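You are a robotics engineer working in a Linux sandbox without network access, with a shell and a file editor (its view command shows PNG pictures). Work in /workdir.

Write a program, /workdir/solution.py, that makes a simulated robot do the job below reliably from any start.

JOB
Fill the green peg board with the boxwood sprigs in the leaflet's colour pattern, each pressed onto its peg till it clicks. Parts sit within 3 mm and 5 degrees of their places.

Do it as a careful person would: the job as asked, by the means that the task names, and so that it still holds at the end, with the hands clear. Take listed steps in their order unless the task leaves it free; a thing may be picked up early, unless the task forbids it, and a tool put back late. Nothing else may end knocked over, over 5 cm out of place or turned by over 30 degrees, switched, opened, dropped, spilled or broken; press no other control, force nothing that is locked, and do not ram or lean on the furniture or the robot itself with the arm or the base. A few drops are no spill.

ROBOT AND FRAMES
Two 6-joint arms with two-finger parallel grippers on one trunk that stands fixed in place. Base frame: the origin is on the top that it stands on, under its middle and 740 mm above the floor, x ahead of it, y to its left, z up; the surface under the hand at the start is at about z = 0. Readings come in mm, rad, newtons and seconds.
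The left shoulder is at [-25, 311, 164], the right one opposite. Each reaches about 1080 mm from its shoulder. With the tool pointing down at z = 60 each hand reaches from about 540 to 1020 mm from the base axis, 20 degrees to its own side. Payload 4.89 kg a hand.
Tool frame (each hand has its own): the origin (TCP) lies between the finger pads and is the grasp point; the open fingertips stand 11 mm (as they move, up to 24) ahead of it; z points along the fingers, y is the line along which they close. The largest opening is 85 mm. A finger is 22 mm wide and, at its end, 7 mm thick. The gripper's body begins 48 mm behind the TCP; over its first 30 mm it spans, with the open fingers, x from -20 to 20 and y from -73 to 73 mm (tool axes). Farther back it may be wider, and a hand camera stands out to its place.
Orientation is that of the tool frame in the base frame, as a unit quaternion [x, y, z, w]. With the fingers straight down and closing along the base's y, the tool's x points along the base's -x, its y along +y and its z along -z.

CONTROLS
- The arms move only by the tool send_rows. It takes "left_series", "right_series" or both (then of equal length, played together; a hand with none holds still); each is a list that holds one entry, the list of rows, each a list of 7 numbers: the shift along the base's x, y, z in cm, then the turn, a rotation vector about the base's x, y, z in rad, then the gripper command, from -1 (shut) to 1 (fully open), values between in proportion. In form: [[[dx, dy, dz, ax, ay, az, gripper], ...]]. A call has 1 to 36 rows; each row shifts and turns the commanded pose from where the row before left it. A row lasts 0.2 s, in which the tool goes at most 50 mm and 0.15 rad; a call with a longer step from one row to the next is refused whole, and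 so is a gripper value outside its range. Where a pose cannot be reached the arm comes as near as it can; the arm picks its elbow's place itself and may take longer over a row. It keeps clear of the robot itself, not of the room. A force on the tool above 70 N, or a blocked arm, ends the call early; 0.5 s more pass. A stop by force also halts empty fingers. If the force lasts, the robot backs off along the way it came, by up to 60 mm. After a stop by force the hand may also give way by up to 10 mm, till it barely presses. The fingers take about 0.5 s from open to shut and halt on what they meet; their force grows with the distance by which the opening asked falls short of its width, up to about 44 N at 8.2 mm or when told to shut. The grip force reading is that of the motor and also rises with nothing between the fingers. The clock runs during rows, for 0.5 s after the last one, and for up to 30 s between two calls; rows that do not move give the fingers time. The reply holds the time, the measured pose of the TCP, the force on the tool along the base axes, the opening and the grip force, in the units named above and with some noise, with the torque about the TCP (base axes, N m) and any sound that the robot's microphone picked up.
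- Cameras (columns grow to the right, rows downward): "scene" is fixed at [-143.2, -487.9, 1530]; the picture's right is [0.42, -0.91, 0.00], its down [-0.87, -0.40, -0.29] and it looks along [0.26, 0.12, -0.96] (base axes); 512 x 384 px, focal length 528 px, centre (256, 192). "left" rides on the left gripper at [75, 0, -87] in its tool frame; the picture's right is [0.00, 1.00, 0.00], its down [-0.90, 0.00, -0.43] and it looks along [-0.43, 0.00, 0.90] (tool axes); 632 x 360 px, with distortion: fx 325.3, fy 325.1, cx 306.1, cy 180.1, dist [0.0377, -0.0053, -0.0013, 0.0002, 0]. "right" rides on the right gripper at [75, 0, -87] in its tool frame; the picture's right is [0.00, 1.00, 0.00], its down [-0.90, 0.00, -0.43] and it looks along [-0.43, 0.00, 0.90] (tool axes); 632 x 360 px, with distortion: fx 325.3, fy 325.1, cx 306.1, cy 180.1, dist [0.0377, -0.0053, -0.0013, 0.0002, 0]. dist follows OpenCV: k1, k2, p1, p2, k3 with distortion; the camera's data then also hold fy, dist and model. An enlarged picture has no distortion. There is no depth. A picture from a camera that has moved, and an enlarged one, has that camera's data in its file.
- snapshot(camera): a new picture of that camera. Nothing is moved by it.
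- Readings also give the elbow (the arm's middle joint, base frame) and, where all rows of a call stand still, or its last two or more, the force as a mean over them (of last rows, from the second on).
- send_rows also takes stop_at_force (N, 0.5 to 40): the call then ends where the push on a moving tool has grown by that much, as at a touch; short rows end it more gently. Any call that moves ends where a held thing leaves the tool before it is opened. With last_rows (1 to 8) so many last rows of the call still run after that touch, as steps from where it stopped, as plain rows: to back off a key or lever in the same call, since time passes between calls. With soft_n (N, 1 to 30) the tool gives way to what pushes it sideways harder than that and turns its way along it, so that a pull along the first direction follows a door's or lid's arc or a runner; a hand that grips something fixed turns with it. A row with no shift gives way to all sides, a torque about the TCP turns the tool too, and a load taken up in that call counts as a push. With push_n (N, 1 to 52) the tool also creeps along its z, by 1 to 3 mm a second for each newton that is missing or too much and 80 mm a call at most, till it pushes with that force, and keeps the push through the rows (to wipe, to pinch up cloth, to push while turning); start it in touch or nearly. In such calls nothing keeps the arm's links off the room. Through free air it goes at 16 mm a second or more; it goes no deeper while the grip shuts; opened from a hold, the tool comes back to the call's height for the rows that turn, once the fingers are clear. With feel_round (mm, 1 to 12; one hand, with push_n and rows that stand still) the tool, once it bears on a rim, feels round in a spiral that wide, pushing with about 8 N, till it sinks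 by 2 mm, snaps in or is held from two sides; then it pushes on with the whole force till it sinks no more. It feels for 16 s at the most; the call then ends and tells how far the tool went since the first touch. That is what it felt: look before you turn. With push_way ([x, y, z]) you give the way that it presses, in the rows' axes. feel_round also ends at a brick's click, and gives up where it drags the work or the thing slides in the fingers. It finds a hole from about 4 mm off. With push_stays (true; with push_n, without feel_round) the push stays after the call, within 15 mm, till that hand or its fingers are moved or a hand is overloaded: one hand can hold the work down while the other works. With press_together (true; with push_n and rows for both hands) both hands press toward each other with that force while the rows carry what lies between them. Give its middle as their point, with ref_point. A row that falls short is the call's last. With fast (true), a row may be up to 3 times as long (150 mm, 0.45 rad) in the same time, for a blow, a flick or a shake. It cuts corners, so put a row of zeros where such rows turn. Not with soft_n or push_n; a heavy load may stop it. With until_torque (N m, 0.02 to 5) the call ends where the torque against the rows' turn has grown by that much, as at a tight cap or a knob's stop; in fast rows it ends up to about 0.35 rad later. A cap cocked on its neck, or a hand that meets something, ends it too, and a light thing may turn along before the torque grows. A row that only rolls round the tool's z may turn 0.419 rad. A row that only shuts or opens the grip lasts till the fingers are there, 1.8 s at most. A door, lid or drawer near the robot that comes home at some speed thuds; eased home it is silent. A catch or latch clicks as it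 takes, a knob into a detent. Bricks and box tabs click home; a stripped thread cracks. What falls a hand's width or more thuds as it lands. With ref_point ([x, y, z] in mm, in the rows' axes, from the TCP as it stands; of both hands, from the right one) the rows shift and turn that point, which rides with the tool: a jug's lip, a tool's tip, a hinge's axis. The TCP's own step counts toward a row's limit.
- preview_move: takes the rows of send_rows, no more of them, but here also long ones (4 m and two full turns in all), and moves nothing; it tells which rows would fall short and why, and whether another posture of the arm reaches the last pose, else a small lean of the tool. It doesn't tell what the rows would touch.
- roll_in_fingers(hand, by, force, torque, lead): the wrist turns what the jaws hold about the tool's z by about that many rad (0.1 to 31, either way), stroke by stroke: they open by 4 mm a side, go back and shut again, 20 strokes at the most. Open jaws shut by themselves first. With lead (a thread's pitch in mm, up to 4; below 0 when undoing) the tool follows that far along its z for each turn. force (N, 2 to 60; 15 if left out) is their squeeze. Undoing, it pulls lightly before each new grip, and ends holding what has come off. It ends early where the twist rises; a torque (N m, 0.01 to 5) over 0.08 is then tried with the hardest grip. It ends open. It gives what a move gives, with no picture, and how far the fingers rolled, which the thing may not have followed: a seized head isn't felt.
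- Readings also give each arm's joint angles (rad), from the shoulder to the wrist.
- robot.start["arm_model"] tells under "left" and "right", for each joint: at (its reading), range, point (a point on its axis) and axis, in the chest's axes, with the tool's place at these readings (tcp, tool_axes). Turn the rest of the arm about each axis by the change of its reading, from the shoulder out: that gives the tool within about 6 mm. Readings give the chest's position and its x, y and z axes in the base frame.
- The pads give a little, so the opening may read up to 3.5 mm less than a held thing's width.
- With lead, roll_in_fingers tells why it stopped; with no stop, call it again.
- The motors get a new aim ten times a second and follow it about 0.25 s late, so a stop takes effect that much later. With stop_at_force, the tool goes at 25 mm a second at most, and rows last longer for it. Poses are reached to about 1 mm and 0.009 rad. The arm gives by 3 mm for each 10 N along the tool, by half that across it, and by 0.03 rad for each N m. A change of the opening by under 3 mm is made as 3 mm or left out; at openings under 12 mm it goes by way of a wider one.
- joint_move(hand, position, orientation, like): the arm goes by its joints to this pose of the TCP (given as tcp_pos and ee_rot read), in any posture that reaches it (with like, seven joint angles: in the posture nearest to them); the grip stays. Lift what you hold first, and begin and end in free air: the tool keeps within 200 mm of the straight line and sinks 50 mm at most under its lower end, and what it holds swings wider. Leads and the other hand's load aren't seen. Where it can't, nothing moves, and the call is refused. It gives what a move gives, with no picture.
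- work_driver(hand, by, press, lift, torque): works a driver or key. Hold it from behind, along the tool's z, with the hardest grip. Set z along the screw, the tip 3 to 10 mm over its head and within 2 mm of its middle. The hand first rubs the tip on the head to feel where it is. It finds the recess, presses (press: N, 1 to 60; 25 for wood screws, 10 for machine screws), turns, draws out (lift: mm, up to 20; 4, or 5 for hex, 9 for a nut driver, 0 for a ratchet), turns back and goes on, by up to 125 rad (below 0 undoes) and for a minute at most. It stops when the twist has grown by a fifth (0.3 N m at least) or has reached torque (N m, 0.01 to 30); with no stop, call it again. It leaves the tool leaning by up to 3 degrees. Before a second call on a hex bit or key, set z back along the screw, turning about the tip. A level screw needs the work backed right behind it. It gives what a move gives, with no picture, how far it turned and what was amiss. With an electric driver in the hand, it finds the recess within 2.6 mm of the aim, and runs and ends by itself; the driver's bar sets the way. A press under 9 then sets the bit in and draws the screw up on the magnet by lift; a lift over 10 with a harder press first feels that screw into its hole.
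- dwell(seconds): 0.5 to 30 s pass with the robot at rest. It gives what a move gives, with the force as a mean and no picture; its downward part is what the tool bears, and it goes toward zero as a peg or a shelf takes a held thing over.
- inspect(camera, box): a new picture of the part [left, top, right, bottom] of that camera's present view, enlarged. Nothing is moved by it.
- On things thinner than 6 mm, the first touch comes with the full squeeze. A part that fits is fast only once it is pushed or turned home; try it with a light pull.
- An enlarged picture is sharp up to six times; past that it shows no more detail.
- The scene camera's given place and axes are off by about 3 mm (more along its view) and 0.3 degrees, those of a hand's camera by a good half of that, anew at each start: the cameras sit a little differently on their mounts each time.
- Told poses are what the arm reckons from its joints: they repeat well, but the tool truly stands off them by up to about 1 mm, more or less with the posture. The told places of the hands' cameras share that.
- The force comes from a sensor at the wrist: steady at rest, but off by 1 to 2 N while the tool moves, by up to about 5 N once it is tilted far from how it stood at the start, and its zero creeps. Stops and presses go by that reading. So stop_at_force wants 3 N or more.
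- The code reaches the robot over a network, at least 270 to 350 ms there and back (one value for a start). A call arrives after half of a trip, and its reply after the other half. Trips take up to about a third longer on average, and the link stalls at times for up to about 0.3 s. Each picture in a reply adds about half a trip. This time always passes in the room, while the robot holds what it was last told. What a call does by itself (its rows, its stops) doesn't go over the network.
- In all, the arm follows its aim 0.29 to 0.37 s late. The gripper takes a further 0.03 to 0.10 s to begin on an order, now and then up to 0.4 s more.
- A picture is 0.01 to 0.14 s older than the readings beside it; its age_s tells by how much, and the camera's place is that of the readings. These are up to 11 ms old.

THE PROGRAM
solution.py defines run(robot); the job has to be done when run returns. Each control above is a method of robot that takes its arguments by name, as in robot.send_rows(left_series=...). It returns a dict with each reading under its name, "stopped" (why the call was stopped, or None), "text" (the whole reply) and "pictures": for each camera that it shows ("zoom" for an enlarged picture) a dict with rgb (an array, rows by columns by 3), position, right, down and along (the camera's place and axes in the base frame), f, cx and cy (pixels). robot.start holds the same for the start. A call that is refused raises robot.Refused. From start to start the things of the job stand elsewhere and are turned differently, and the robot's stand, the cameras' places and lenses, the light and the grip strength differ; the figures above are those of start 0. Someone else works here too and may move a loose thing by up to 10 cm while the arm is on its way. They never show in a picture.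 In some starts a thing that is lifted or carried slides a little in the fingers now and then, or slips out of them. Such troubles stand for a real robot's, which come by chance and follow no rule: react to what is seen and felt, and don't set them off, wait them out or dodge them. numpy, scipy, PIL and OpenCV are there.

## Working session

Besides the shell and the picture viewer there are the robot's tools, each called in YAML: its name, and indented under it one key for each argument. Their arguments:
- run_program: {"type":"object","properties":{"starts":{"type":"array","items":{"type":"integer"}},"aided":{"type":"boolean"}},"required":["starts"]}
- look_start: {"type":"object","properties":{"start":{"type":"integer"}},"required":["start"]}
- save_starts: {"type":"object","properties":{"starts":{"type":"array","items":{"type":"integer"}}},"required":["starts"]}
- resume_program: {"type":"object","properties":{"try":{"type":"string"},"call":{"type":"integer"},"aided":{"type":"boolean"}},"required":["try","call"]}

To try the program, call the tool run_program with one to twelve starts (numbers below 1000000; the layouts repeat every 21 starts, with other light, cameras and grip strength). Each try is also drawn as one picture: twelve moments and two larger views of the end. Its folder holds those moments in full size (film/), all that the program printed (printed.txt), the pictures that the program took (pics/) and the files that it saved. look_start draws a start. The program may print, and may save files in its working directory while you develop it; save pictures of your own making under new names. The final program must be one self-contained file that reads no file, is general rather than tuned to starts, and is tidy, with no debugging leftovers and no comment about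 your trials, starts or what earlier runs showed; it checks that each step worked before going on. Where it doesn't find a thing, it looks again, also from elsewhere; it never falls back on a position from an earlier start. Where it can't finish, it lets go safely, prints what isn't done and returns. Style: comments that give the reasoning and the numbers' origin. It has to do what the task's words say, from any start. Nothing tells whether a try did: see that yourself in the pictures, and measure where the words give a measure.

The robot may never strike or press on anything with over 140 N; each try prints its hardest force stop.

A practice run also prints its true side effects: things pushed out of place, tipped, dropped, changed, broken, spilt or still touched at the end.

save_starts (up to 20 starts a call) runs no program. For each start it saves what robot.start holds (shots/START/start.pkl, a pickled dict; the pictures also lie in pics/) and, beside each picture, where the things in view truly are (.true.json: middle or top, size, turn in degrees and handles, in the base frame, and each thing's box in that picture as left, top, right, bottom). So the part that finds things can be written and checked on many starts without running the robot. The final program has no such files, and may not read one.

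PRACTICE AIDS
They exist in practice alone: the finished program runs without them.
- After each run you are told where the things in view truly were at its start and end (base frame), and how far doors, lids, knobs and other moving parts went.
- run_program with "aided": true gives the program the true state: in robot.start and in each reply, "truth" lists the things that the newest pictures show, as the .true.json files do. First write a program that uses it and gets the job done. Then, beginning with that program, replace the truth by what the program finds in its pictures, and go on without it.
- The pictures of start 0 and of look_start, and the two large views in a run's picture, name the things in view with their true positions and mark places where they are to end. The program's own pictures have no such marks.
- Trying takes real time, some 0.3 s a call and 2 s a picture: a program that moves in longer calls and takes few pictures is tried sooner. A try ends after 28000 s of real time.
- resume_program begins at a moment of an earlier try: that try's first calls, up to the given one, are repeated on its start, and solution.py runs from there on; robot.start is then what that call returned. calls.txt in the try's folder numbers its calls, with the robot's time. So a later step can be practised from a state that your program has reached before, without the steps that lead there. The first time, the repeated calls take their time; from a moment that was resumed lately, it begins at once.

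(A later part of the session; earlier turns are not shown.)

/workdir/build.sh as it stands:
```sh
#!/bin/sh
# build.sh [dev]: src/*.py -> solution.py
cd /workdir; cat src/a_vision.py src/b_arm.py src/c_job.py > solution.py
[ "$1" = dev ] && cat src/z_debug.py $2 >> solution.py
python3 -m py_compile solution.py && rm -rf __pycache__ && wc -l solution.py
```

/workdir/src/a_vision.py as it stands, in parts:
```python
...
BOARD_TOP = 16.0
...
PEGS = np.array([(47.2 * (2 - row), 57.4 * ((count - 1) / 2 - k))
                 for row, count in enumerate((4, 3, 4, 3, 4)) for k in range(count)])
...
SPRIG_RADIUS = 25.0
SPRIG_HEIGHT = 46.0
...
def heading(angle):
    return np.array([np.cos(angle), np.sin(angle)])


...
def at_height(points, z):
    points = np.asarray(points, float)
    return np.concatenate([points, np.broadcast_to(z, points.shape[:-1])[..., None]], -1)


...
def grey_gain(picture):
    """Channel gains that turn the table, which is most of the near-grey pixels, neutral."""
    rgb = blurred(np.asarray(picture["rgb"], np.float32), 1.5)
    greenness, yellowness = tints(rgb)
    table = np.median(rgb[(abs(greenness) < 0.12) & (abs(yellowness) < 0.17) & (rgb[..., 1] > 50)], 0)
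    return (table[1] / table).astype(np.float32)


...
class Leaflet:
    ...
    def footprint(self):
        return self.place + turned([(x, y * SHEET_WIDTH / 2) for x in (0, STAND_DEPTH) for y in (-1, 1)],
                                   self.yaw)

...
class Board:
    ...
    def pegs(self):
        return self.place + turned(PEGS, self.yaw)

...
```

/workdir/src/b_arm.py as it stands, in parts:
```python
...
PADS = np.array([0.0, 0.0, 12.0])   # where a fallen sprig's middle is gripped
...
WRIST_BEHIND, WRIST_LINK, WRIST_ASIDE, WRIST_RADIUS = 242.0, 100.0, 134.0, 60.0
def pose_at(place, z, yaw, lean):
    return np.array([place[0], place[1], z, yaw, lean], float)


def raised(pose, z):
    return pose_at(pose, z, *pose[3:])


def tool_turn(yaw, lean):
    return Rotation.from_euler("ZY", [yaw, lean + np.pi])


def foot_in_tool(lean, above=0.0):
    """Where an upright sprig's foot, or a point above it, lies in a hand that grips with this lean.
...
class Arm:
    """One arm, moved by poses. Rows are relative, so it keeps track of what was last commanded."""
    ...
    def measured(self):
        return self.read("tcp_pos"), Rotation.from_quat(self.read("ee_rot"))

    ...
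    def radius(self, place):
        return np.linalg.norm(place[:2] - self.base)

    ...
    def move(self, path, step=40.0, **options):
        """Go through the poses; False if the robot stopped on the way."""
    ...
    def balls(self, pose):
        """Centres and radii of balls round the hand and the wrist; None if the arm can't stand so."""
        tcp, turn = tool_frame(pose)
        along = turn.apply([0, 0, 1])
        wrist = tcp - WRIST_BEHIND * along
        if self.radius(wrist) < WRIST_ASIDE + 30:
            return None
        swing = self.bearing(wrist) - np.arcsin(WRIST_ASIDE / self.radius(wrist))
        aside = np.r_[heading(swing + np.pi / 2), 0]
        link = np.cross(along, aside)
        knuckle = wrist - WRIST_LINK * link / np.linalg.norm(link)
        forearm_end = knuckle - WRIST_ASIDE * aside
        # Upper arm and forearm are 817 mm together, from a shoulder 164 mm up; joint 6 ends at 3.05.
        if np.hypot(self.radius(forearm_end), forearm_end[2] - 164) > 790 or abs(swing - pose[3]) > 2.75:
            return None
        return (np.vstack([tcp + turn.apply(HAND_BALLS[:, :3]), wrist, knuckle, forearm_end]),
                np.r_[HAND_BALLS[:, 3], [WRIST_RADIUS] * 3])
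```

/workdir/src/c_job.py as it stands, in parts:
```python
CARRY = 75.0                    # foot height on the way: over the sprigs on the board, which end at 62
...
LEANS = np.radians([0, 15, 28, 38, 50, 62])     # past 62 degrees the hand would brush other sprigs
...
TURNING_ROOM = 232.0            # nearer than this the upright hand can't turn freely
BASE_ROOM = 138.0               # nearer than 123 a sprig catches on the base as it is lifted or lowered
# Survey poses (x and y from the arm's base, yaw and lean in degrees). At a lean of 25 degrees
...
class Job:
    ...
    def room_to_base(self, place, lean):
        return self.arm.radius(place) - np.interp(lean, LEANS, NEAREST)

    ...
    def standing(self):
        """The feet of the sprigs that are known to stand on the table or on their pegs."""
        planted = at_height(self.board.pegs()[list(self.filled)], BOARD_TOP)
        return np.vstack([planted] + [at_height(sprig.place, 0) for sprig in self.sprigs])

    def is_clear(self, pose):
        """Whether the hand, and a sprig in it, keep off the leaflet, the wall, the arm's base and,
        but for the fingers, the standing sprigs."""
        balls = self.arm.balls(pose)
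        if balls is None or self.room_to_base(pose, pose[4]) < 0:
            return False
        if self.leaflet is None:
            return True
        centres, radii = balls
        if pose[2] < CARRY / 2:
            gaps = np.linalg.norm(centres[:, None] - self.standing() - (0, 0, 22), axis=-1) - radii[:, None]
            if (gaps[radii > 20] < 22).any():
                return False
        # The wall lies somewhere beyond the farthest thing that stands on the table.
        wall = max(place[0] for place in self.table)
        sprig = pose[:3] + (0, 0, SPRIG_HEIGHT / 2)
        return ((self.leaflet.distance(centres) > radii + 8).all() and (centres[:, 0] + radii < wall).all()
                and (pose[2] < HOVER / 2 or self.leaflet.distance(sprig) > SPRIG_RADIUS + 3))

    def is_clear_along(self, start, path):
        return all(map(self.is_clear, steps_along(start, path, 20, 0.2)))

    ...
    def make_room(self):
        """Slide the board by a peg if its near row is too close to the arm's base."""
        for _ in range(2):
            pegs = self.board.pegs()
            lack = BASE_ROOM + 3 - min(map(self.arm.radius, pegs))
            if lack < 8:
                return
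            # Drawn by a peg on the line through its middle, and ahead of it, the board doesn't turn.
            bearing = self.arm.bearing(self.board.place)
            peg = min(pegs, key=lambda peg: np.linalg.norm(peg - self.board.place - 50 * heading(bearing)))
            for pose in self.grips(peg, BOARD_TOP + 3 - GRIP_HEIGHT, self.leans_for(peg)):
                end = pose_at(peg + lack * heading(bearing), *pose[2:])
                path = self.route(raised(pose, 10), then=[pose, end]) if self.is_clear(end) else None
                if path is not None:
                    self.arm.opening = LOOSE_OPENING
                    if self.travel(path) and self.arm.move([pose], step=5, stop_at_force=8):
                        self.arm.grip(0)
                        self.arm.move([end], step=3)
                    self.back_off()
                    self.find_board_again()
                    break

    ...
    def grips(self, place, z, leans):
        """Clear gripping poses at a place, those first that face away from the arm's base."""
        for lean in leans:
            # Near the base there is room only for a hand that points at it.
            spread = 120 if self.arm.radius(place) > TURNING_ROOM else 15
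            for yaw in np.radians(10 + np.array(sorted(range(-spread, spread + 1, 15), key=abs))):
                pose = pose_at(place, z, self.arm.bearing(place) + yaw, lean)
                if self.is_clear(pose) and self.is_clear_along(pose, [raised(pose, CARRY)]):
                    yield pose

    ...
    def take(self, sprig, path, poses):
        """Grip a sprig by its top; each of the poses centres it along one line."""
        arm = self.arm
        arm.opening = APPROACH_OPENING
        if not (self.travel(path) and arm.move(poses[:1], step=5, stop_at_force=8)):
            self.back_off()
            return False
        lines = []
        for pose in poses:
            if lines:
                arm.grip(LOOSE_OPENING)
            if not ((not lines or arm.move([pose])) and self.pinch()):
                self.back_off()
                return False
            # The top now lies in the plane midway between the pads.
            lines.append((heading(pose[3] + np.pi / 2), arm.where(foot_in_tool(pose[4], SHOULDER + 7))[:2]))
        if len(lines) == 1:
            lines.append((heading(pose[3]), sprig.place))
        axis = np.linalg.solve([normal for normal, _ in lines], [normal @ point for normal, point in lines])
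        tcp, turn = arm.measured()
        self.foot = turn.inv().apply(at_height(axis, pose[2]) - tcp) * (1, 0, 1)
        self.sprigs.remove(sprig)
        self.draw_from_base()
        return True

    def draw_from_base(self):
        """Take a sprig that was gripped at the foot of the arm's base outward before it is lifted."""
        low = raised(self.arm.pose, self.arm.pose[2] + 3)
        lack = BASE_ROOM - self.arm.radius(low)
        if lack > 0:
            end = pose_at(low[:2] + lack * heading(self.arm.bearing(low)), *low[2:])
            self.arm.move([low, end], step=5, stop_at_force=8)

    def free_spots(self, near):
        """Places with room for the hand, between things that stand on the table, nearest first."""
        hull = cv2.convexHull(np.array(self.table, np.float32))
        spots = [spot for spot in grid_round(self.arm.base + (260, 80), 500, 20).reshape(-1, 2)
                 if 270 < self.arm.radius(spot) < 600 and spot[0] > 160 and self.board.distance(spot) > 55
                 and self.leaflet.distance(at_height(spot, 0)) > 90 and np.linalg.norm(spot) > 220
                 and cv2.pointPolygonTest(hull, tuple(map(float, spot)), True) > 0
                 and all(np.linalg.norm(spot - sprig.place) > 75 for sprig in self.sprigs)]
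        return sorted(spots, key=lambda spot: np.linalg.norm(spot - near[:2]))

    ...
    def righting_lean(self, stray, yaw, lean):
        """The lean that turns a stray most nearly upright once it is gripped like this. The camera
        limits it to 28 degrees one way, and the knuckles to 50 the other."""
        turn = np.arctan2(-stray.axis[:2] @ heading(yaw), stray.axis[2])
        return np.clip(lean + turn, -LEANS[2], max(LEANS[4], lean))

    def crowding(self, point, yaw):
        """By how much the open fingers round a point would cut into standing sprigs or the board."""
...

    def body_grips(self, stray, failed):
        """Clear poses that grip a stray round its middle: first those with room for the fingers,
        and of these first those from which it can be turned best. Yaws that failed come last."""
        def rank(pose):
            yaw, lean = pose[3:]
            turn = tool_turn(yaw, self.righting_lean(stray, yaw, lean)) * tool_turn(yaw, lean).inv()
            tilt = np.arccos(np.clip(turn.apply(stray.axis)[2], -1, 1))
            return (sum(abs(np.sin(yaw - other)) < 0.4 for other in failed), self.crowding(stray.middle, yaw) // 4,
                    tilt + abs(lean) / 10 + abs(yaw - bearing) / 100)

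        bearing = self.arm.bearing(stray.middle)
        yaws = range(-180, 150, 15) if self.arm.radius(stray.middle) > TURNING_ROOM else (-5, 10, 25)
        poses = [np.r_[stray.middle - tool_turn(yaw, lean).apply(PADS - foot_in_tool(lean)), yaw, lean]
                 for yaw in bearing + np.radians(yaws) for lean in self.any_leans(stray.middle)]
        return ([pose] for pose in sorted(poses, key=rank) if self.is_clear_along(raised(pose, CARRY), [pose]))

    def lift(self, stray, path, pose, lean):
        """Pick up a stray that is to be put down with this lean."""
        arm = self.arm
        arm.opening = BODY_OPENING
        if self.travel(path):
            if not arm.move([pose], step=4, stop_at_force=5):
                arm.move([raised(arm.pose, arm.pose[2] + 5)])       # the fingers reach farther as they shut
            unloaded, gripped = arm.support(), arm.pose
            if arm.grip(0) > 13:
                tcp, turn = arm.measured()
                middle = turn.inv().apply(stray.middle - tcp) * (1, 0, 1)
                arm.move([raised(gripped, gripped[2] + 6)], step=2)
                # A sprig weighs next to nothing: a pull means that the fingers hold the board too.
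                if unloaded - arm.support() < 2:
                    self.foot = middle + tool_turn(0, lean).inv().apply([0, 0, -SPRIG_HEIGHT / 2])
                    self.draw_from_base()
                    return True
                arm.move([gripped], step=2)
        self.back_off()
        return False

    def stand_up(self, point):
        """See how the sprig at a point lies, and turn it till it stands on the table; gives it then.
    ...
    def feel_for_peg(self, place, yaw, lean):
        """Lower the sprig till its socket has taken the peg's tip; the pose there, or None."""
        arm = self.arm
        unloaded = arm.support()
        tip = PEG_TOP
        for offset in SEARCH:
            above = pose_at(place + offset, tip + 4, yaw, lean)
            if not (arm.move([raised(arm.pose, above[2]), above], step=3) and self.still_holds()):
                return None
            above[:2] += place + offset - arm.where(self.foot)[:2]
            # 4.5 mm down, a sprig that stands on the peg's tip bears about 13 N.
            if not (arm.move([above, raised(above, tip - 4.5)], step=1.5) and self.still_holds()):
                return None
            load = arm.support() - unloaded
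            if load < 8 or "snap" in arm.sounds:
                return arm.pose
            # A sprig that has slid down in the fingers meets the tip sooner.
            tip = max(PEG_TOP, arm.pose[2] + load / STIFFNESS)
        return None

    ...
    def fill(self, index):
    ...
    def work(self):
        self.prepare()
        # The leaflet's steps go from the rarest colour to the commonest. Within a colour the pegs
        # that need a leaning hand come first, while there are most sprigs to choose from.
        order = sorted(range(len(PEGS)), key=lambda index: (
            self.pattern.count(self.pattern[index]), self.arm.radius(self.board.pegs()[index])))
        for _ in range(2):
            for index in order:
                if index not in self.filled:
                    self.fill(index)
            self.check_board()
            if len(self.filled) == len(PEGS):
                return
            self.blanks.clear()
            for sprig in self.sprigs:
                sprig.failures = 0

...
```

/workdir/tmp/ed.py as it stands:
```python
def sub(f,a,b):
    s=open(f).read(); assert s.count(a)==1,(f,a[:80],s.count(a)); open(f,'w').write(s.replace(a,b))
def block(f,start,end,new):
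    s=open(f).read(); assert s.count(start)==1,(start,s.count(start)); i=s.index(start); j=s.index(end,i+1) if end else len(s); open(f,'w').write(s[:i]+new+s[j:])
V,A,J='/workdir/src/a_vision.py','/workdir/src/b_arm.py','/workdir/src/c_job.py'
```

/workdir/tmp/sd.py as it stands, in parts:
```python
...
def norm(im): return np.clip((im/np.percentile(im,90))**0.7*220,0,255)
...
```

```bash
cd /workdir; for d in runs/025_* runs/026_* runs/028_*; do echo -n "${d#runs/}: "; python3 tmp/sum.py $d | grep -o "lean0\.[1-9][0-9] [^s]*probes[0-9]*[^ ]*" | sed 's/ dev.*probes/:/; s/lean//' | tr '\n' ' '; echo; done
```

```text
025_start42: 0.49:1(-0.4,0.2) 0.26:1(0.2,0.3) 0.26:2(1.6,0.0) 
025_start43: 0.49:1(0.7,-0.3) 0.26:2(2.0,-0.1) 0.26:1(-0.1,0.6) 0.26:1(-0.2,0.2) 
026_start63: 0.49:1(-0.0,0.1) 0.26:2(2.6,0.3) 0.26:1(-0.5,0.3) 
026_start65: 0.49:2(2.3,-0.3) 0.26:2(2.0,0.7) 0.26:2(3.3,-0.1) 0.26:2(2.0,-0.3) 
026_start68: 0.26:2(2.2,0.2) 0.26:1(0.2,0.8) 0.26:1(-0.1,0.7) 0.49:2(3.0,-0.4) 0.49:3(1.2,3.0) 0.49:1(-0.4,-0.5) 0.26:3(0.8,1.7) 
026_start70: 0.26:1(-0.0,0.4) 
028_start64: 0.49:2(2.4,0.1) 0.49:2(2.3,0.4) 0.26:2(3.3,0.2) 0.26:1(-0.1,-0.8) 
028_start66: 0.49:1(-0.2,0.3) 0.26:1(0.2,0.2) 0.26:1(-0.6,0.4) 0.26:1(-0.1,-0.1) 
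028_start67: 0.49:9(3.2,1.7) 0.26:2(2.1,-0.3) 0.26:9(4.0,2.0) 0.26:2(2.9,-0.3) 
028_start69: 0.26:1(-0.7,0.5) 0.26:1(-0.9,0.5) 0.26:1(-0.7,0.2) 0.26:1(0.9,-0.5) 
028_start71: 0.26:1(-0.0,0.3) 0.26:1(-0.3,-0.4) 0.26:1(1.1,0.8) 0.26:1(0.1,0.2) 
028_start72: 0.49:2(1.7,-0.7) 0.26:1(-0.1,-0.1) 0.26:1(0.2,0.5) 0.26:1(-0.1,0.4) 
028_start73: 0.49:2(1.7,0.3) 0.26:1(0.1,0.5) 0.26:1(0.3,-0.0) 0.26:2(2.5,0.3) 
028_start91: 0.26:1(0.5,-0.0) 
```

```bash
cd /workdir; cat tmp/x3.py; for s in 42 43; do tail -3 runs/025_start$s/calls.txt | cut -c1-150; grep "< prepare" runs/025_start$s/printed.txt | cut -c1-330; grep "< fit_board" runs/025_start$s/printed.txt | tail -1; grep "< strays_round" runs/025_start$s/printed.txt | tail -3; python3 tmp/sum.py runs/025_start$s | grep -v snap | cut -c1-100; done
```

```text
import pickle
def _things(r): return [t for t in (r['truth']['things'] if isinstance(r['truth'],dict) else r['truth']) if t['name']=='boxwood sprig']
def _work(self):
    arm=self.arm; arm.opening=85
    t=[t for t in _things(self.robot.start) if t['tilt']>20][0]; print(t)
    p=np.array(t['centre']); b=arm.bearing(p)
    for yaw,lean,ang in ((0,0,18),(0,25,25),(1.2,0,18),(-1.2,0,18),(0,-15,25),(1.5,-15,25)):
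        arm.arrive([sighting(p,HOVER,b+yaw,np.radians(lean),np.radians(ang))]); v=self.view()
        c=v.pixels(p); self.robot.inspect(camera='right',box=[int(c[0]-80),int(c[1]-60),int(c[0]+80),int(c[1]+60)])
Job.work=_work
_A=Arm.__init__
def _init(self,robot,side):
    if 'arm_model' not in robot.start: robot.start['arm_model']={'right':{'point':[[60,-420,0]]},'left':{'point':[[60,420,0]]}}
    _A(self,robot,side)
Arm.__init__=_init
1724 2506.5 s send_rows
1725 2506.9 s preview_move
1726 2508.8 s send_rows
< prepare None Board(place=array([ 323.67, -343.74]), yaw=np.float64(-0.0006780791626102606)) Leaflet(place=array([ 500.7 , -273.84]), yaw=np.float64(0.01500005945491011)) mount [-0.41 -2.29  3.75] [-0.24  0.06  0.06] ggggywygyygywygggg n=18 [yellow[  98. -726.] s=0.93 f=0, green[ 154. -564.] s=0.81 f=0, green[ 228. -660.] s=0.8
         < fit_board Board(place=array([ 322.73, -337.97]), yaw=np.float64(0.0076620219177613545)) 
         < strays_round [] 
         < strays_round [] 
         < strays_round [] 
== runs/025_start42
 Board(  ([ 323.67, -343.74]), yaw= (-0.0006780791626102606)) Leaflet(  ([ 500.7 , -273.84]), yaw= (
fill 12: Lwhite[313. 54.] T DROP at [ 288.41 -121.92   80.      0.92    0.26]
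fill 13: Lyellow[ 633. -653.] T DROP at [ 289.53 -399.01   80.      0.09    0.26]
fill 8: Lyellow[ 430. -544.] T DROP at [ 391.86 -428.15   80.     -0.02    0.  ]
fill 16: Lgreen[ 80. 131.] T PUT Lgreen[199.18 99.56] T DROP at [ 236.84 -378.27   80.      0.23    
fill 3: Lgreen[ 436.77 -660.71] T DROP at [ 432.15 -462.8    80.     -0.11    0.  ]
fill 1: Lgreen[ 154. -563.] T PUT Lgreen[ 221.95 -639.77] T DROP at [ 391.32 -337.66   80.      0.24
fill 0: LFalse green[ 152. -378.] Lgreen[ 154. -378.] STAND_UP S[[ 155.2 -377.2 21. ] tilt 124 az 0]
 CHECK_BOARD
fill 0: LFalse green[ 154. -378.] Lgreen[ 153. -379.] STAND_UP S[[ 156.2 -376.6 21. ] tilt 124 az 0]
 CHECK_BOARD
 Not done: 1 of the 18 pegs have no sprig.
 REAL 1507 cpu 105
1670 2312.9 s send_rows
1671 2313.3 s preview_move
1672 2315.3 s send_rows
< prepare None Board(place=array([ 324.42, -445.45]), yaw=np.float64(0.0028358679749193897)) Leaflet(place=array([ 523.33, -358.54]), yaw=np.float64(0.004811895189145689)) mount [-0.85 -0.36  2.45] [0.02 0.09 0.09] ggggywygyygywygggg n=18 [green[  64. -672.] s=0.81 f=0, yellow[ 158. -692.] s=0.95 f=0, green[ 230. -628.] s=0.84 f
         < fit_board Board(place=array([ 324.83, -446.14]), yaw=np.float64(0.0016979076964187133)) 
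         < strays_round [] 
         < strays_round [] 
         < strays_round [] 
== runs/025_start43
 Board(  ([ 324.42, -445.45]), yaw= (0.0028358679749193897)) Leaflet(  ([ 523.33, -358.54]), yaw= (0
fill 12: Lwhite[ 330. -229.] T DROP at [ 317.47 -311.25   80.      0.4     0.26]
fill 11: Lyellow[ 496. -840.] T DROP at [ 273.75 -388.44   80.      0.15    0.26]
fill 9: Lyellow[ 255. -803.] T DROP at [ 279.59 -656.98   80.     -0.82    0.26]
fill 6: Lyellow[ 173. -419.] STAND_UP S[[ 176.6 -416.6 21. ] tilt 124 az 75, [ 223.4 -385.8 67.2] ti
fill 14: Lgreen[ 226. -627.] T DROP at [ 226.12 -373.65   80.      0.27    0.26]
fill 2: Lgreen[ 401. -709.] T DROP at [ 405.54 -473.51   80.     -0.15    0.  ]
fill 3: Lgreen[234.16 -79. ] T DROP at [ 411.76 -484.31   80.     -0.18    0.  ]
 CHECK_BOARD
fill 6: Lyellow[ 173. -419.] STAND_UP S[[ 174.2 -415.4 21. ] tilt 124 az 75] Lyellow[ 173. -420.] ST
 CHECK_BOARD
 Not done: 1 of the 18 pegs have no sprig.
 REAL 1393 cpu 114
```

```bash
cd /workdir/tmp; cat > e31.py <<'E'
from ed import *
sub(J,'''            # 4.5 mm down, a sprig that stands on the peg's tip bears about 13 N.
''','''            # 4.5 mm down, a sprig that stands on the peg's tip bears 8 to 15 N, one that is on it none.
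''')
sub(J,'if load < 8 or "snap"','if load < 4 or "snap"')
sub(J,'''        tcp, turn = arm.measured()
        self.foot = turn.inv().apply(at_height(axis, pose[2]) - tcp) * (1, 0, 1)
        self.sprigs.remove(sprig)
        self.draw_from_base()
''','''        # Leaning pads draw the soft sprig's foot toward the camera's side, by 1.3 mm on average.
        axis -= 1.3 * np.sign(pose[4]) * heading(pose[3])
        tcp, turn = arm.measured()
        self.foot = turn.inv().apply(at_height(axis, pose[2]) - tcp) * (1, 0, 1)
        self.sprigs.remove(sprig)
        self.draw_from_base(axis)
''')
block(J,'    def draw_from_base(','    def free_spots(','''    def draw_from_base(self, place):
        """Take a sprig that was gripped at the foot of the arm's base outward as it first rises."""
        pose, lack = self.arm.pose, BASE_ROOM - self.arm.radius(place)
        if lack > 0:
            end = pose_at(pose[:2] + lack * heading(self.arm.bearing(place)), pose[2] + BOARD_TOP + 4, *pose[3:])
            self.arm.move([end], step=4, stop_at_force=8)

''')
sub(J,"                    self.draw_from_base()\n","                    self.draw_from_base(stray.middle)\n")
sub(J,"BASE_ROOM = 138.0 ","BASE_ROOM = 130.0 ")
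sub(J,'''            lack = BASE_ROOM + 3 - min(map(self.arm.radius, pegs))
''','''            # The presses make the board creep by up to 10 mm in all.
            lack = BASE_ROOM + 11 - min(map(self.arm.radius, pegs))
''')
block(J,'    def is_clear(','        # The wall lies','''    def brushing(self, pose):
        """How deep the hand, but for its fingers, would reach into a standing sprig."""
        centres, radii = self.arm.balls(pose)
        middles = self.standing() + (0, 0, SPRIG_HEIGHT / 2)
        gaps = np.linalg.norm(centres[:, None] - middles, axis=-1) - radii[:, None] - (SPRIG_RADIUS - 3)
        return -gaps[radii > 20].min(initial=0)

    def is_clear(self, pose):
        """Whether the hand, and a sprig in it, keep off the leaflet, the wall and the arm's base."""
        balls = self.arm.balls(pose)
        if balls is None or self.room_to_base(pose, pose[4]) < 0:
            return False
        if self.leaflet is None:
            return True
        centres, radii = balls
''')
sub(J,'''                if self.is_clear(pose) and self.is_clear_along(pose, [raised(pose, CARRY)]):
''','''                if self.is_clear_along(raised(pose, CARRY), [pose]) and not self.brushing(pose):
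''')
block(J,'    def body_grips(','    def lift(','''    def body_grips(self, stray, failed):
        """Clear poses that grip a stray round its middle: first those with room for the hand,
        and of these first those from which it can be turned best. Yaws that failed come last."""
        bearing = self.arm.bearing(stray.middle)
        yaws = range(-180, 150, 15) if self.arm.radius(stray.middle) > TURNING_ROOM else (-5, 10, 25)
        ranked = []
        for yaw, lean in product(bearing + np.radians(yaws), np.r_[LEANS, -LEANS[1:3]]):
            pose = np.r_[stray.middle - tool_turn(yaw, lean).apply(PADS - foot_in_tool(lean)), yaw, lean]
            # At the arm's base the pads can only get to the stray's outer side.
            short = max(1 - self.room_to_base(pose, lean), 0)
            pose[:2] += short * heading(bearing)
            if short < SPRIG_RADIUS and self.is_clear(pose) and self.brushing(pose) < SPRIG_RADIUS:
                turn = tool_turn(yaw, self.righting_lean(stray, yaw, lean)) * tool_turn(yaw, lean).inv()
                tilt = np.arccos(np.clip(turn.apply(stray.axis)[2], -1, 1))
                trouble = self.crowding(stray.middle, yaw) + self.brushing(pose) / 2 + short
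                ranked.append(((sum(abs(np.sin(yaw - other)) < 0.4 for other in failed), trouble // 4,
                                tilt + abs(lean) / 10 + abs(yaw - bearing) / 100), pose))
        ranked.sort(key=lambda entry: entry[0])
        return ([pose] for _, pose in ranked if self.is_clear_along(raised(pose, CARRY), [pose]))

''')
E
python3 e31.py; cd ..; cat > tmp/x8.py <<'E'
_A=Arm.__init__
def _init(self,robot,side):
    if 'arm_model' not in robot.start: robot.start['arm_model']={'right':{'point':[[60,-420,0]]},'left':{'point':[[60,420,0]]}}
    _A(self,robot,side)
Arm.__init__=_init
def _work(self):
    t=self.robot.start['time_s']; s42=t>2400
    self.board=Board(np.array([322.73,-337.97]),0.0077) if s42 else Board(np.array([324.83,-446.14]),0.0017)
    self.leaflet=Leaflet(np.array([500.7,-273.84]),0.015) if s42 else Leaflet(np.array([523.33,-358.54]),0.0048)
    self.mount=np.r_[-0.41,-2.29,3.75,np.radians([-0.24,0.06,0.06])] if s42 else np.r_[-0.85,-0.36,2.45,np.radians([0.02,0.09,0.09])]
    self.pattern=[{'g':'green','y':'yellow','w':'white'}[c] for c in 'ggggywygyygywygggg']
    miss=0 if s42 else 6
    self.filled=set(range(18))-{miss}; self.table=list(self.leaflet.footprint())+[np.array(p) for p in ((100,-800.),(600,-800.),(150,0.),(500,0.))]
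    self.gain=grey_gain(self.robot.snapshot(camera='right')['pictures']['right'])
    print(self.stand_up(np.array([155,-377,21.]) if s42 else np.array([175,-416,21.])))
    if self.sprigs: self.fill(miss)
Job.work=_work
E
./build.sh dev tmp/x8.py
```

```text
1434 solution.py
```

resume_program:
  try: "025_start43"
  call: 1672
  aided: true

```text
start 43: the program ran to its end; ended at 2406 s after 75 calls; force stops 0; side effects: none; picture: runs/029_start43/film.png
truly, at the start (base frame, mm): boxwood sprig middle [500.0, -746.0, 23.0], turned 116.0 degrees; boxwood sprig middle [64.0, -672.0, 23.0], turned -49.0 degrees; boxwood sprig middle [352.0, -623.0, 23.0], turned 27.0 degrees; boxwood sprig middle [157.0, -693.0, 23.0], turned -106.0 degrees; boxwood sprig middle [331.0, -228.0, 23.0], turned -78.0 degrees; boxwood sprig middle [651.0, -736.0, 23.0], turned 18.0 degrees; boxwood sprig middle [432.0, -618.0, 23.0], turned 92.0 degrees; boxwood sprig middle [342.0, -790.0, 23.0], turned -64.0 degrees; boxwood sprig middle [495.0, -840.0, 23.0], turned -90.0 degrees; boxwood sprig middle [401.0, -709.0, 23.0], turned 131.0 degrees; boxwood sprig middle [255.0, -803.0, 23.0], turned -171.0 degrees; boxwood sprig middle [508.0, -615.0, 23.0], turned -178.0 degrees; boxwood sprig middle [229.0, -628.0, 23.0], turned 88.0 degrees; boxwood sprig middle [445.0, -228.0, 23.0], turned -3.0 degrees; boxwood sprig middle [483.0, -85.0, 23.0], turned 105.0 degrees; boxwood leaflet middle [618.0, -358.0, 133.0], turned -90.0 degrees
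truly, at the end (base frame, mm): boxwood sprig middle [332.0, -532.0, 39.0], turned 129.0 degrees; boxwood sprig middle [335.0, -361.0, 39.0], turned 54.0 degrees; boxwood sprig middle [426.0, -533.0, 39.0], turned 86.0 degrees; boxwood sprig middle [239.0, -473.0, 39.0], turned 44.0 degrees; boxwood sprig middle [286.0, -502.0, 39.0], turned -57.0 degrees; boxwood sprig middle [286.0, -445.0, 39.0], turned -148.0 degrees; boxwood sprig middle [287.0, -388.0, 39.0], turned 68.0 degrees; boxwood sprig middle [240.0, -416.0, 39.0], turned 119.0 degrees; boxwood sprig middle [334.0, -418.0, 39.0], turned -12.0 degrees; boxwood sprig middle [173.0, -365.0, 21.0], turned -49.0 degrees; boxwood sprig middle [427.0, -476.0, 39.0], turned -98.0 degrees; boxwood sprig middle [333.0, -475.0, 39.0], turned -166.0 degrees; boxwood sprig middle [380.0, -447.0, 39.0], turned 75.0 degrees; boxwood sprig middle [381.0, -390.0, 39.0], turned -150.0 degrees; boxwood sprig middle [241.0, -359.0, 39.0], turned 102.0 degrees; boxwood sprig middle [238.0, -530.0, 39.0], turned 179.0 degrees
```

```bash
cd /workdir; sed 's/^ *//; s/  */ /g' runs/029_start43/printed.txt | grep -v "snapshot\|w 85\.\|^$" | cut -c1-170 | uniq | head -70
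```

```text
> stand_up [ 175. -416. 21.]
TRUE [231.0, -418.0, 39.0] tilt 0 yaw 120.0
TRUE [231.0, -361.0, 39.0] tilt 0 yaw 103.0
TRUE [231.0, -475.0, 39.0] tilt 0 yaw 44.0
> strays_round [ 175. -416. 21.] [View, View, View, View] 70 0.80
< strays_round [stray[ 173.4 -416. 21. ] tilt 124 az 75] 
> lift stray[ 173.4 -416. 21. ] tilt 124 az 75 [[ 175.95 -416.73 75. 0.21 0.87], [ 175.95 -416.73 17.36 0.21 0.87]] [ 175.95 -416.73 -27.64 0.21 0.87] -0.49
#15 t=2330.4 n=9 [189.1, -414.2, 74.1] F [0.8, 4.8, 2.7] T [-0.34, -0.2, 0.6] w 64.5 
TRUE [176.0, -416.0, 21.0] tilt 124 yaw -80.0
#16 t=2332.8 n=13 [189.4, -413.8, 51.9] F [0.8, 5.0, 2.6] T [-0.38, -0.18, 0.61] w 64.5 STOP stopped in row 8 (right hand): the force on the tool changed by as much as wa
TRUE [176.0, -416.0, 21.0] tilt 124 yaw -80.0
#17 t=2334.2 n=2 [189.2, -413.7, 56.9] F [0.9, 5.1, 2.1] T [-0.39, -0.14, 0.59] w 64.5 
TRUE [176.0, -416.0, 21.0] tilt 124 yaw -80.0
#18 t=2336.1 n=2 [191.7, -412.4, 59.2] F [6.4, 10.4, 9.8] T [-0.55, -0.21, 0.4] w 16.5 
TRUE [176.0, -417.0, 20.0] tilt 122 yaw -82.0
#19 t=2338.2 n=5 [191.6, -412.1, 63.1] F [5.4, 10.3, 0.1] T [-0.35, -0.26, 0.41] w 11.1 
TRUE [176.0, -417.0, 20.0] tilt 123 yaw -82.0
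#20 t=2340.2 n=5 [192.0, -412.1, 63.0] F [4.0, 15.9, 25.5] T [-0.33, -0.06, 0.48] w 10.8 
TRUE [176.0, -417.0, 20.0] tilt 123 yaw -83.0
#21 t=2343.4 n=2 [192.8, -411.0, 64.8] F [1.0, 5.2, 2.8] T [-0.36, -0.12, 0.61] w 38.1 
TRUE [178.0, -408.0, 22.0] tilt 144 yaw -81.0
#22 t=2345.1 n=4 [189.6, -413.5, 141.5] F [1.1, 4.8, 2.0] T [-0.36, -0.12, 0.57] w 38.1 
TRUE [232.0, -418.0, 39.0] tilt 0 yaw 120.0
< lift False 
TRUE [232.0, -418.0, 39.0] tilt 0 yaw 120.0
TRUE [233.0, -361.0, 39.0] tilt 0 yaw 103.0
TRUE [232.0, -475.0, 39.0] tilt 0 yaw 44.0
> strays_round [ 173.4 -416. 21. ] [View, View, View, View] 70 0.80
< strays_round [stray[ 177. -417.2 21. ] tilt 124 az 75] 
> lift stray[ 177. -417.2 21. ] tilt 124 az 75 [[ 175.98 -418.04 75. 0.2 0.87], [ 175.98 -418.04 17.36 0.2 0.87]] [ 175.98 -418.04 -27.64 0.2 0.87] -0.49
#36 t=2359.6 n=9 [189.6, -415.1, 73.4] F [1.4, 5.3, 2.7] T [-0.38, -0.16, 0.63] w 63.9 
TRUE [180.0, -418.0, 21.0] tilt 125 yaw -81.0
#37 t=2361.9 n=13 [189.4, -415.2, 53.6] F [1.3, 5.0, 2.4] T [-0.36, -0.14, 0.61] w 63.9 STOP stopped in row 8 (right hand): the force on the tool changed by as much as wa
TRUE [180.0, -418.0, 21.0] tilt 125 yaw -81.0
#38 t=2363.3 n=2 [189.3, -415.0, 58.5] F [1.3, 5.5, 2.2] T [-0.42, -0.11, 0.65] w 63.9 
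TRUE [180.0, -418.0, 21.0] tilt 125 yaw -81.0
#39 t=2365.1 n=2 [192.3, -415.8, 60.8] F [6.9, 4.2, 9.0] T [-0.62, -0.24, 0.6] w 12.0 
TRUE [179.0, -422.0, 19.0] tilt 127 yaw -69.0
#40 t=2367.1 n=2 [192.5, -415.7, 61.0] F [1.2, 5.2, 2.3] T [-0.39, -0.13, 0.61] w 37.5 
TRUE [180.0, -425.0, 21.0] tilt 126 yaw -74.0
#41 t=2368.9 n=4 [189.5, -415.0, 141.3] F [0.9, 4.8, 1.6] T [-0.36, -0.09, 0.57] w 37.5 
TRUE [233.0, -418.0, 39.0] tilt 0 yaw 120.0
< lift False 
TRUE [233.0, -418.0, 39.0] tilt 0 yaw 120.0
TRUE [233.0, -361.0, 39.0] tilt 0 yaw 103.0
TRUE [233.0, -475.0, 39.0] tilt 0 yaw 44.0
> strays_round [ 177. -417.2 21. ] [View, View, View, View] 70 0.80
< strays_round [stray[ 174.6 -422.8 21. ] tilt 124 az 75] 
> lift stray[ 174.6 -422.8 21. ] tilt 124 az 75 [[ 175.9 -424.82 75. 0.41 0.87], [ 175.9 -424.82 17.36 0.41 0.87]] [ 175.9 -424.82 -27.64 0.41 0.87] -0.49
#55 t=2383.2 n=10 [188.0, -419.4, 73.7] F [1.1, 5.2, 2.1] T [-0.35, -0.11, 0.57] w 64.5 
TRUE [180.0, -425.0, 21.0] tilt 126 yaw -74.0
#56 t=2385.8 n=13 [189.2, -419.5, 49.4] F [1.4, 5.2, 1.6] T [-0.38, -0.05, 0.56] w 64.5 STOP stopped in row 9 (right hand): the force on the tool changed by as much as wa
TRUE [180.0, -425.0, 21.0] tilt 126 yaw -74.0
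#57 t=2387.2 n=2 [189.1, -419.6, 54.4] F [1.0, 5.1, 1.1] T [-0.38, -0.04, 0.55] w 64.5 
TRUE [180.0, -425.0, 21.0] tilt 126 yaw -74.0
#58 t=2389.2 n=2 [192.0, -419.3, 57.4] F [6.2, 7.8, 11.0] T [-0.58, -0.2, 0.38] w 20.7 
TRUE [180.0, -426.0, 21.0] tilt 117 yaw -78.0
#59 t=2391.8 n=5 [190.2, -419.3, 61.0] F [3.6, 7.2, 5.0] T [-0.51, -0.3, 0.42] w 14.1 
TRUE [182.0, -423.0, 23.0] tilt 107 yaw -50.0
#60 t=2394.4 n=8 [204.2, -419.9, 80.3] F [-1.1, 5.5, 1.9] T [-0.43, -0.01, 0.6] w 12.0 
TRUE [191.0, -424.0, 41.0] tilt 105 yaw -86.0
< lift True 
> put_down -0.49
#61 preview (row 12: the arm would meet the robot's body; short by 17.0 mm and 0.157 rad; no clear pos
#62 preview (row 12: the arm would meet the robot's body; short by 9.0 mm and 0.07 rad; no clear postu
#63 preview (row 15: the arm would meet the robot's body; short by 3.0 mm and 0.0 rad; no clear postur
#64 preview (row 14: the arm would meet the robot's body; short by 16.0 mm and 0.0 rad; another postur
#65 preview (row 13: the arm would meet the robot's body; short by 18.0 mm and 0.14 rad; no clear post
#66 preview (row 15: the arm would meet the robot's body; short by 3.0 mm and 0.0 rad; no clear postur
#67 preview (row 15: the arm would meet the robot's body; short by 20.0 mm and 0.0 rad; another postur
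```

```bash
cd /workdir; sed 's/^ *//; s/  */ /g' runs/029_start43/printed.txt | grep -v "snapshot\|w 85\.\|^$" | cut -c1-170 | uniq | tail -n +71 | head -30
```

```text
#68 preview (row 15: the arm would meet the robot's body; short by 20.0 mm and 0.0 rad; another postur
#69 preview (row 17: the arm would meet the robot's body; short by 14.0 mm and 0.0 rad; no clear postu
#70 preview (row 17: the arm would meet the robot's body; short by 8.0 mm and 0.0 rad; no clear postur
Stopped: there is no free place to put a sprig down.
> finish
#71 t=2399.5 n=13 [203.1, -420.3, 70.6] F [1.5, 5.2, 1.6] T [-0.37, -0.05, 0.55] w 12.0 STOP stopped in row 4 (right hand): the force on the tool changed by as much as wa
TRUE [190.0, -425.0, 32.0] tilt 105 yaw -82.0
#72 t=2401.0 n=2 [204.7, -419.8, 70.8] F [1.1, 5.1, 1.8] T [-0.35, -0.1, 0.55] w 37.5 
TRUE [240.0, -416.0, 39.0] tilt 0 yaw 119.0
#73 t=2402.6 n=3 [203.9, -420.5, 141.7] F [1.2, 5.3, 1.4] T [-0.38, -0.05, 0.56] w 37.5 
TRUE [240.0, -416.0, 39.0] tilt 0 yaw 119.0
TRUE [334.0, -418.0, 39.0] tilt 0 yaw -12.0
< finish None 
Not done: 1 of the 18 pegs have no sprig.
REAL 81 cpu 6
```

```bash
cd /workdir/tmp; cat > e32.py <<'E'
from ed import *
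sub(J,"self.brushing(pose) / 2 + short","self.brushing(pose) + short")
sub(A,'''        if self.radius(wrist) < WRIST_ASIDE + 30:
''','''        # The previews show that the folded arm meets itself the sooner, the lower the wrist is.
        if self.radius(wrist) < np.interp(wrist[2], (400, 550), (200, WRIST_ASIDE + 30)):
''')
sub(J,'''        # The leaflet's steps go from the rarest colour to the commonest. Within a colour the pegs
        # that need a leaning hand come first, while there are most sprigs to choose from.
        order = sorted(range(len(PEGS)), key=lambda index: (
            self.pattern.count(self.pattern[index]), self.arm.radius(self.board.pegs()[index])))
''','''        # The leaflet's steps go from the rarest colour to the commonest. Within a colour the near
        # pegs come last, since sprigs on them bar the way to the table beside the arm's base.
        order = sorted(range(len(PEGS)), key=lambda index: (
            self.pattern.count(self.pattern[index]), -self.arm.radius(self.board.pegs()[index])))
''')
E
python3 e32.py; cd ..; ./build.sh dev tmp/x8.py
```

```text
1435 solution.py
```

resume_program:
  try: "025_start43"
  call: 1672
  aided: true

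```text
start 43: the program ran to its end; ended at 2411 s after 82 calls; force stops 0; side effects: bx sprig10 is still touched; picture: runs/030_start43/film.png
truly, at the start (base frame, mm): boxwood sprig middle [500.0, -746.0, 23.0], turned 116.0 degrees; boxwood sprig middle [64.0, -672.0, 23.0], turned -49.0 degrees; boxwood sprig middle [352.0, -623.0, 23.0], turned 27.0 degrees; boxwood sprig middle [157.0, -693.0, 23.0], turned -106.0 degrees; boxwood sprig middle [331.0, -228.0, 23.0], turned -78.0 degrees; boxwood sprig middle [651.0, -736.0, 23.0], turned 18.0 degrees; boxwood sprig middle [432.0, -618.0, 23.0], turned 92.0 degrees; boxwood sprig middle [342.0, -790.0, 23.0], turned -64.0 degrees; boxwood sprig middle [495.0, -840.0, 23.0], turned -90.0 degrees; boxwood sprig middle [401.0, -709.0, 23.0], turned 131.0 degrees; boxwood sprig middle [255.0, -803.0, 23.0], turned -171.0 degrees; boxwood sprig middle [508.0, -615.0, 23.0], turned -178.0 degrees; boxwood sprig middle [229.0, -628.0, 23.0], turned 88.0 degrees; boxwood sprig middle [445.0, -228.0, 23.0], turned -3.0 degrees; boxwood sprig middle [483.0, -85.0, 23.0], turned 105.0 degrees; boxwood leaflet middle [618.0, -358.0, 133.0], turned -90.0 degrees
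truly, at the end (base frame, mm): boxwood sprig middle [325.0, -532.0, 39.0], turned 130.0 degrees; boxwood sprig middle [324.0, -361.0, 39.0], turned 55.0 degrees; boxwood sprig middle [419.0, -532.0, 39.0], turned 87.0 degrees; boxwood sprig middle [231.0, -475.0, 39.0], turned 45.0 degrees; boxwood sprig middle [278.0, -504.0, 39.0], turned -56.0 degrees; boxwood sprig middle [278.0, -447.0, 39.0], turned -147.0 degrees; boxwood sprig middle [277.0, -390.0, 39.0], turned 69.0 degrees; boxwood sprig middle [231.0, -418.0, 39.0], turned 120.0 degrees; boxwood sprig middle [325.0, -418.0, 39.0], turned -11.0 degrees; boxwood sprig middle [160.0, -383.0, 23.0], turned 86.0 degrees; boxwood sprig middle [419.0, -475.0, 39.0], turned -97.0 degrees; boxwood sprig middle [325.0, -475.0, 39.0], turned -165.0 degrees; boxwood sprig middle [372.0, -447.0, 39.0], turned 76.0 degrees; boxwood sprig middle [371.0, -390.0, 39.0], turned -149.0 degrees; boxwood sprig middle [230.0, -361.0, 39.0], turned 103.0 degrees; boxwood sprig middle [231.0, -532.0, 39.0], turned -180.0 degrees
```

resume_program:
  try: "025_start42"
  call: 1726
  aided: true

```text
start 42: the program ran to its end; ended at 2730 s after 191 calls; force stops 0; side effects: none; picture: runs/031_start42/film.png
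truly, at the start (base frame, mm): boxwood sprig middle [515.0, -553.0, 23.0], turned -155.0 degrees; boxwood sprig middle [438.0, -662.0, 23.0], turned 134.0 degrees; boxwood sprig middle [421.0, -29.0, 23.0], turned -145.0 degrees; boxwood sprig middle [344.0, -530.0, 23.0], turned 23.0 degrees; boxwood sprig middle [324.0, -613.0, 23.0], turned -97.0 degrees; boxwood sprig middle [314.0, 53.0, 23.0], turned -164.0 degrees; boxwood sprig middle [431.0, -546.0, 23.0], turned -56.0 degrees; boxwood sprig middle [228.0, -661.0, 23.0], turned 84.0 degrees; boxwood sprig middle [352.0, -722.0, 23.0], turned -30.0 degrees; boxwood sprig middle [551.0, -633.0, 23.0], turned 165.0 degrees; boxwood sprig middle [98.0, -727.0, 23.0], turned 40.0 degrees; boxwood sprig middle [191.0, -30.0, 23.0], turned 21.0 degrees; boxwood sprig middle [633.0, -656.0, 23.0], turned -64.0 degrees; boxwood sprig middle [247.0, -557.0, 23.0], turned 160.0 degrees; boxwood sprig middle [552.0, 12.0, 23.0], turned 63.0 degrees; boxwood sprig middle [422.0, -137.0, 23.0], turned -48.0 degrees
truly, at the end (base frame, mm): boxwood sprig middle [228.0, -309.0, 39.0], turned -100.0 degrees; boxwood sprig middle [416.0, -424.0, 39.0], turned 99.0 degrees; boxwood sprig middle [322.0, -253.0, 39.0], turned -155.0 degrees; boxwood sprig middle [228.0, -423.0, 39.0], turned 44.0 degrees; boxwood sprig middle [322.0, -367.0, 39.0], turned -51.0 degrees; boxwood sprig middle [275.0, -338.0, 39.0], turned 65.0 degrees; boxwood sprig middle [322.0, -310.0, 39.0], turned -21.0 degrees; boxwood sprig middle [322.0, -424.0, 39.0], turned 136.0 degrees; boxwood sprig middle [275.0, -281.0, 39.0], turned 42.0 degrees; boxwood sprig middle [369.0, -281.0, 39.0], turned -146.0 degrees; boxwood sprig middle [416.0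, -310.0, 39.0], turned 118.0 degrees; boxwood sprig middle [369.0, -395.0, 39.0], turned 123.0 degrees; boxwood sprig middle [369.0, -338.0, 39.0], turned -30.0 degrees; boxwood sprig middle [275.0, -395.0, 39.0], turned 51.0 degrees; boxwood sprig middle [416.0, -367.0, 39.0], turned -161.0 degrees; boxwood sprig middle [228.0, -252.0, 39.0], turned 146.0 degrees
```

```bash
cd /workdir; f(){ sed 's/^ *//; s/  */ /g; s/ T \[[^]]*\]//; s/stopped in row.*(right hand)//' $1/printed.txt | grep -v "snapshot\|w 85\.\|^$\|39.0\] tilt 0\|> strays" | cut -c1-150 | uniq; }; f runs/030_start43 | head -48; echo; f runs/031_start42 | grep -v "^#\|TRUE" | head -40
```

```text
> stand_up [ 175. -416. 21.]
< strays_round [stray[ 172.6 -415.2 21. ] tilt 124 az 75] 
> lift stray[ 172.6 -415.2 21. ] tilt 124 az 75 [[ 180.9 -415.17 75. 0.22 0.66], [ 180.9 -415.17 17.27 0.22 0.66]] [ 180.9 -415.17 -27.73 0.22 0.66] -
#15 t=2330.1 n=8 [189.4, -412.9, 76.3] F [0.6, 3.9, 1.6] w 64.5 
#16 t=2332.9 n=13 [190.5, -413.6, 46.2] F [1.0, 3.9, 1.5] w 64.5 STOP : the force on the tool changed by as much as was asked; the commanded pose now 
TRUE [176.0, -416.0, 21.0] tilt 124 yaw -80.0
#17 t=2334.3 n=2 [190.2, -413.4, 51.2] F [1.1, 3.8, 1.5] w 64.5 
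TRUE [176.0, -416.0, 21.0] tilt 124 yaw -80.0
#18 t=2336.3 n=2 [192.0, -413.7, 52.7] F [4.9, 4.0, 3.7] w 25.5 
TRUE [175.0, -416.0, 21.0] tilt 119 yaw -78.0
#19 t=2338.3 n=5 [191.7, -413.7, 53.6] F [8.8, 0.1, -16.9] w 25.5 
TRUE [175.0, -416.0, 21.0] tilt 119 yaw -78.0
#20 t=2340.3 n=5 [192.0, -413.5, 53.5] F [5.0, 1.4, 5.3] w 25.2 
TRUE [175.0, -416.0, 21.0] tilt 119 yaw -78.0
#21 t=2342.3 n=2 [191.8, -413.5, 53.1] F [1.0, 3.8, 1.1] w 37.5 
TRUE [176.0, -414.0, 21.0] tilt 124 yaw -84.0
#22 t=2344.2 n=4 [190.7, -412.8, 143.2] F [0.8, 3.8, 1.4] w 37.5 
< lift False 
#24 t=2346.1 n=3 [249.5, -411.9, 143.4] F [0.6, 3.5, 1.4] w 84.9 
#27 t=2348.2 n=2 [287.6, -410.2, 144.0] F [0.4, 3.6, 1.2] w 84.9 
#30 t=2350.7 n=3 [246.8, -373.3, 144.0] F [1.1, 2.6, 1.1] w 84.9 
#33 t=2353.1 n=3 [209.7, -413.6, 143.5] F [1.2, 3.5, 1.7] w 84.9 
#36 t=2355.4 n=3 [250.7, -450.5, 143.6] F [0.5, 3.6, 1.5] w 84.9 
< strays_round [stray[ 171.8 -412. 21. ] tilt 124 az 60] 
> lift stray[ 171.8 -412. 21. ] tilt 124 az 60 [[ 180.71 -411.69 75. 0.25 0.66], [ 180.71 -411.69 17.27 0.25 0.66]] [ 180.71 -411.69 -27.73 0.25 0.66]
#39 t=2359.7 n=6 [189.8, -408.8, 75.5] F [1.1, 3.9, 2.0] w 63.9 
#40 t=2362.6 n=13 [189.9, -410.0, 43.1] F [0.9, 3.9, 1.6] w 63.9 STOP : the force on the tool changed by as much as was asked; the commanded pose now 
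TRUE [176.0, -414.0, 21.0] tilt 124 yaw -83.0
#41 t=2364.0 n=2 [189.9, -409.6, 48.6] F [1.3, 3.8, 0.6] w 63.9 
TRUE [176.0, -414.0, 21.0] tilt 124 yaw -83.0
#42 t=2365.5 n=2 [192.1, -409.9, 51.0] F [5.6, 7.1, 11.7] w 27.3 
TRUE [176.0, -409.0, 21.0] tilt 115 yaw -93.0
#43 t=2367.5 n=5 [192.0, -410.0, 51.9] F [10.4, 6.8, -10.4] w 27.9 
TRUE [176.0, -409.0, 22.0] tilt 113 yaw -88.0
#44 t=2369.5 n=5 [192.3, -409.8, 51.8] F [5.4, 6.0, 11.1] w 27.6 
TRUE [177.0, -409.0, 22.0] tilt 113 yaw -88.0
#45 t=2371.4 n=2 [192.5, -409.5, 51.7] F [1.0, 4.2, 1.3] w 63.9 
TRUE [176.0, -405.0, 20.0] tilt 125 yaw -87.0
#46 t=2373.2 n=4 [190.2, -410.1, 143.8] F [0.9, 3.9, 1.3] w 64.5 
< lift False 
< strays_round [stray[ 171.8 -402.4 21. ] tilt 124 az 60] 
> lift stray[ 171.8 -402.4 21. ] tilt 124 az 60 [[ 179.5 -401.02 75. 0.07 0.66], [ 179.5 -401.02 17.27 0.07 0.66]] [ 179.5 -401.02 -27.73 0.07 0.66] -
#63 t=2388.6 n=6 [190.5, -401.3, 75.8] F [1.0, 3.8, 1.7] w 63.9 
TRUE [176.0, -405.0, 21.0] tilt 124 yaw -86.0
#64 t=2390.0 n=2 [189.0, -400.7, 75.9] F [1.1, 4.0, 2.0] w 64.5 
TRUE [176.0, -405.0, 21.0] tilt 124 yaw -86.0
#65 t=2393.0 n=13 [188.9, -400.8, 41.4] F [-0.2, 4.1, 2.9] w 64.5 STOP : the force on the tool changed by as much as was asked; the commanded pose now
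TRUE [176.0, -405.0, 21.0] tilt 124 yaw -86.0

> stand_up [ 155. -377. 21.]
< strays_round [stray[ 155.4 -379.4 21. ] tilt 124 az -15] 
> lift stray[ 155.4 -379.4 21. ] tilt 124 az -15 [[ 166.58 -374.2 75. 0.32 0.87], [ 166.58 -374.2 17.36 0.32 0.87]] [ 166.58 -374.2 -27.64 0.32 0.87] 
< lift False 
< strays_round [stray[ 155. -378.6 21. ] tilt 124 az 0] 
> lift stray[ 155. -378.6 21. ] tilt 124 az 0 [[ 170.86 -371.51 75. 0.32 0.66], [ 170.86 -371.51 17.27 0.32 0.66]] [ 170.86 -371.51 -27.73 0.32 0.66] 
< lift False 
< strays_round [stray[ 156.2 -379. 21. ] tilt 124 az 0] 
> lift stray[ 156.2 -379. 21. ] tilt 124 az 0 [[ 171.25 -372.41 75. 0.32 0.66], [ 171.25 -372.41 17.27 0.32 0.66]] [ 171.25 -372.41 -27.73 0.32 0.66] 
< lift False 
< strays_round [stray[ 155.8 -380.2 21. ] tilt 124 az 0] 
> lift stray[ 155.8 -380.2 21. ] tilt 124 az 0 [[ 172.04 -374.31 75. 0.83 0.66], [ 172.04 -374.31 17.27 0.83 0.66]] [ 172.04 -374.31 -27.73 0.83 0.66]
< lift False 
< strays_round [stray[ 157.8 -379.4 21. ] tilt 124 az -15] 
> lift stray[ 157.8 -379.4 21. ] tilt 124 az -15 [[ 171.69 -373.46 75. 0.31 0.66], [ 171.69 -373.46 17.27 0.31 0.66]] [ 171.69 -373.46 -27.73 0.31 0.6
< lift False 
< strays_round [stray[ 154.6 -381. 21. ] tilt 124 az -15] 
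> lift stray[ 154.6 -381. 21. ] tilt 124 az -15 [[ 172.17 -374.61 75. 0.83 0.66], [ 172.17 -374.61 17.27 0.83 0.66]] [ 172.17 -374.61 -27.73 0.83 0.66
< lift False 
< strays_round [stray[ 157.4 -381.4 21. ] tilt 124 az -45] 
> lift stray[ 157.4 -381.4 21. ] tilt 124 az -45 [[ 167.69 -376.88 75. 0.29 0.87], [ 167.69 -376.88 17.36 0.29 0.87]] [ 167.69 -376.88 -27.64 0.29 0.8
< lift False 
< strays_round [stray[ 170.2 -383.4 21. ] tilt 124 az -90] 
> lift stray[ 170.2 -383.4 21. ] tilt 124 az -90 [[ 175.08 -382.61 75. 0.76 0.66], [ 175.08 -382.61 17.27 0.76 0.66]] [ 175.08 -382.61 -27.73 0.76 0.6
< lift False 
< stand_up None 
None
> finish
< finish None 
Not done: 1 of the 18 pegs have no sprig.
REAL 146 cpu 16
```

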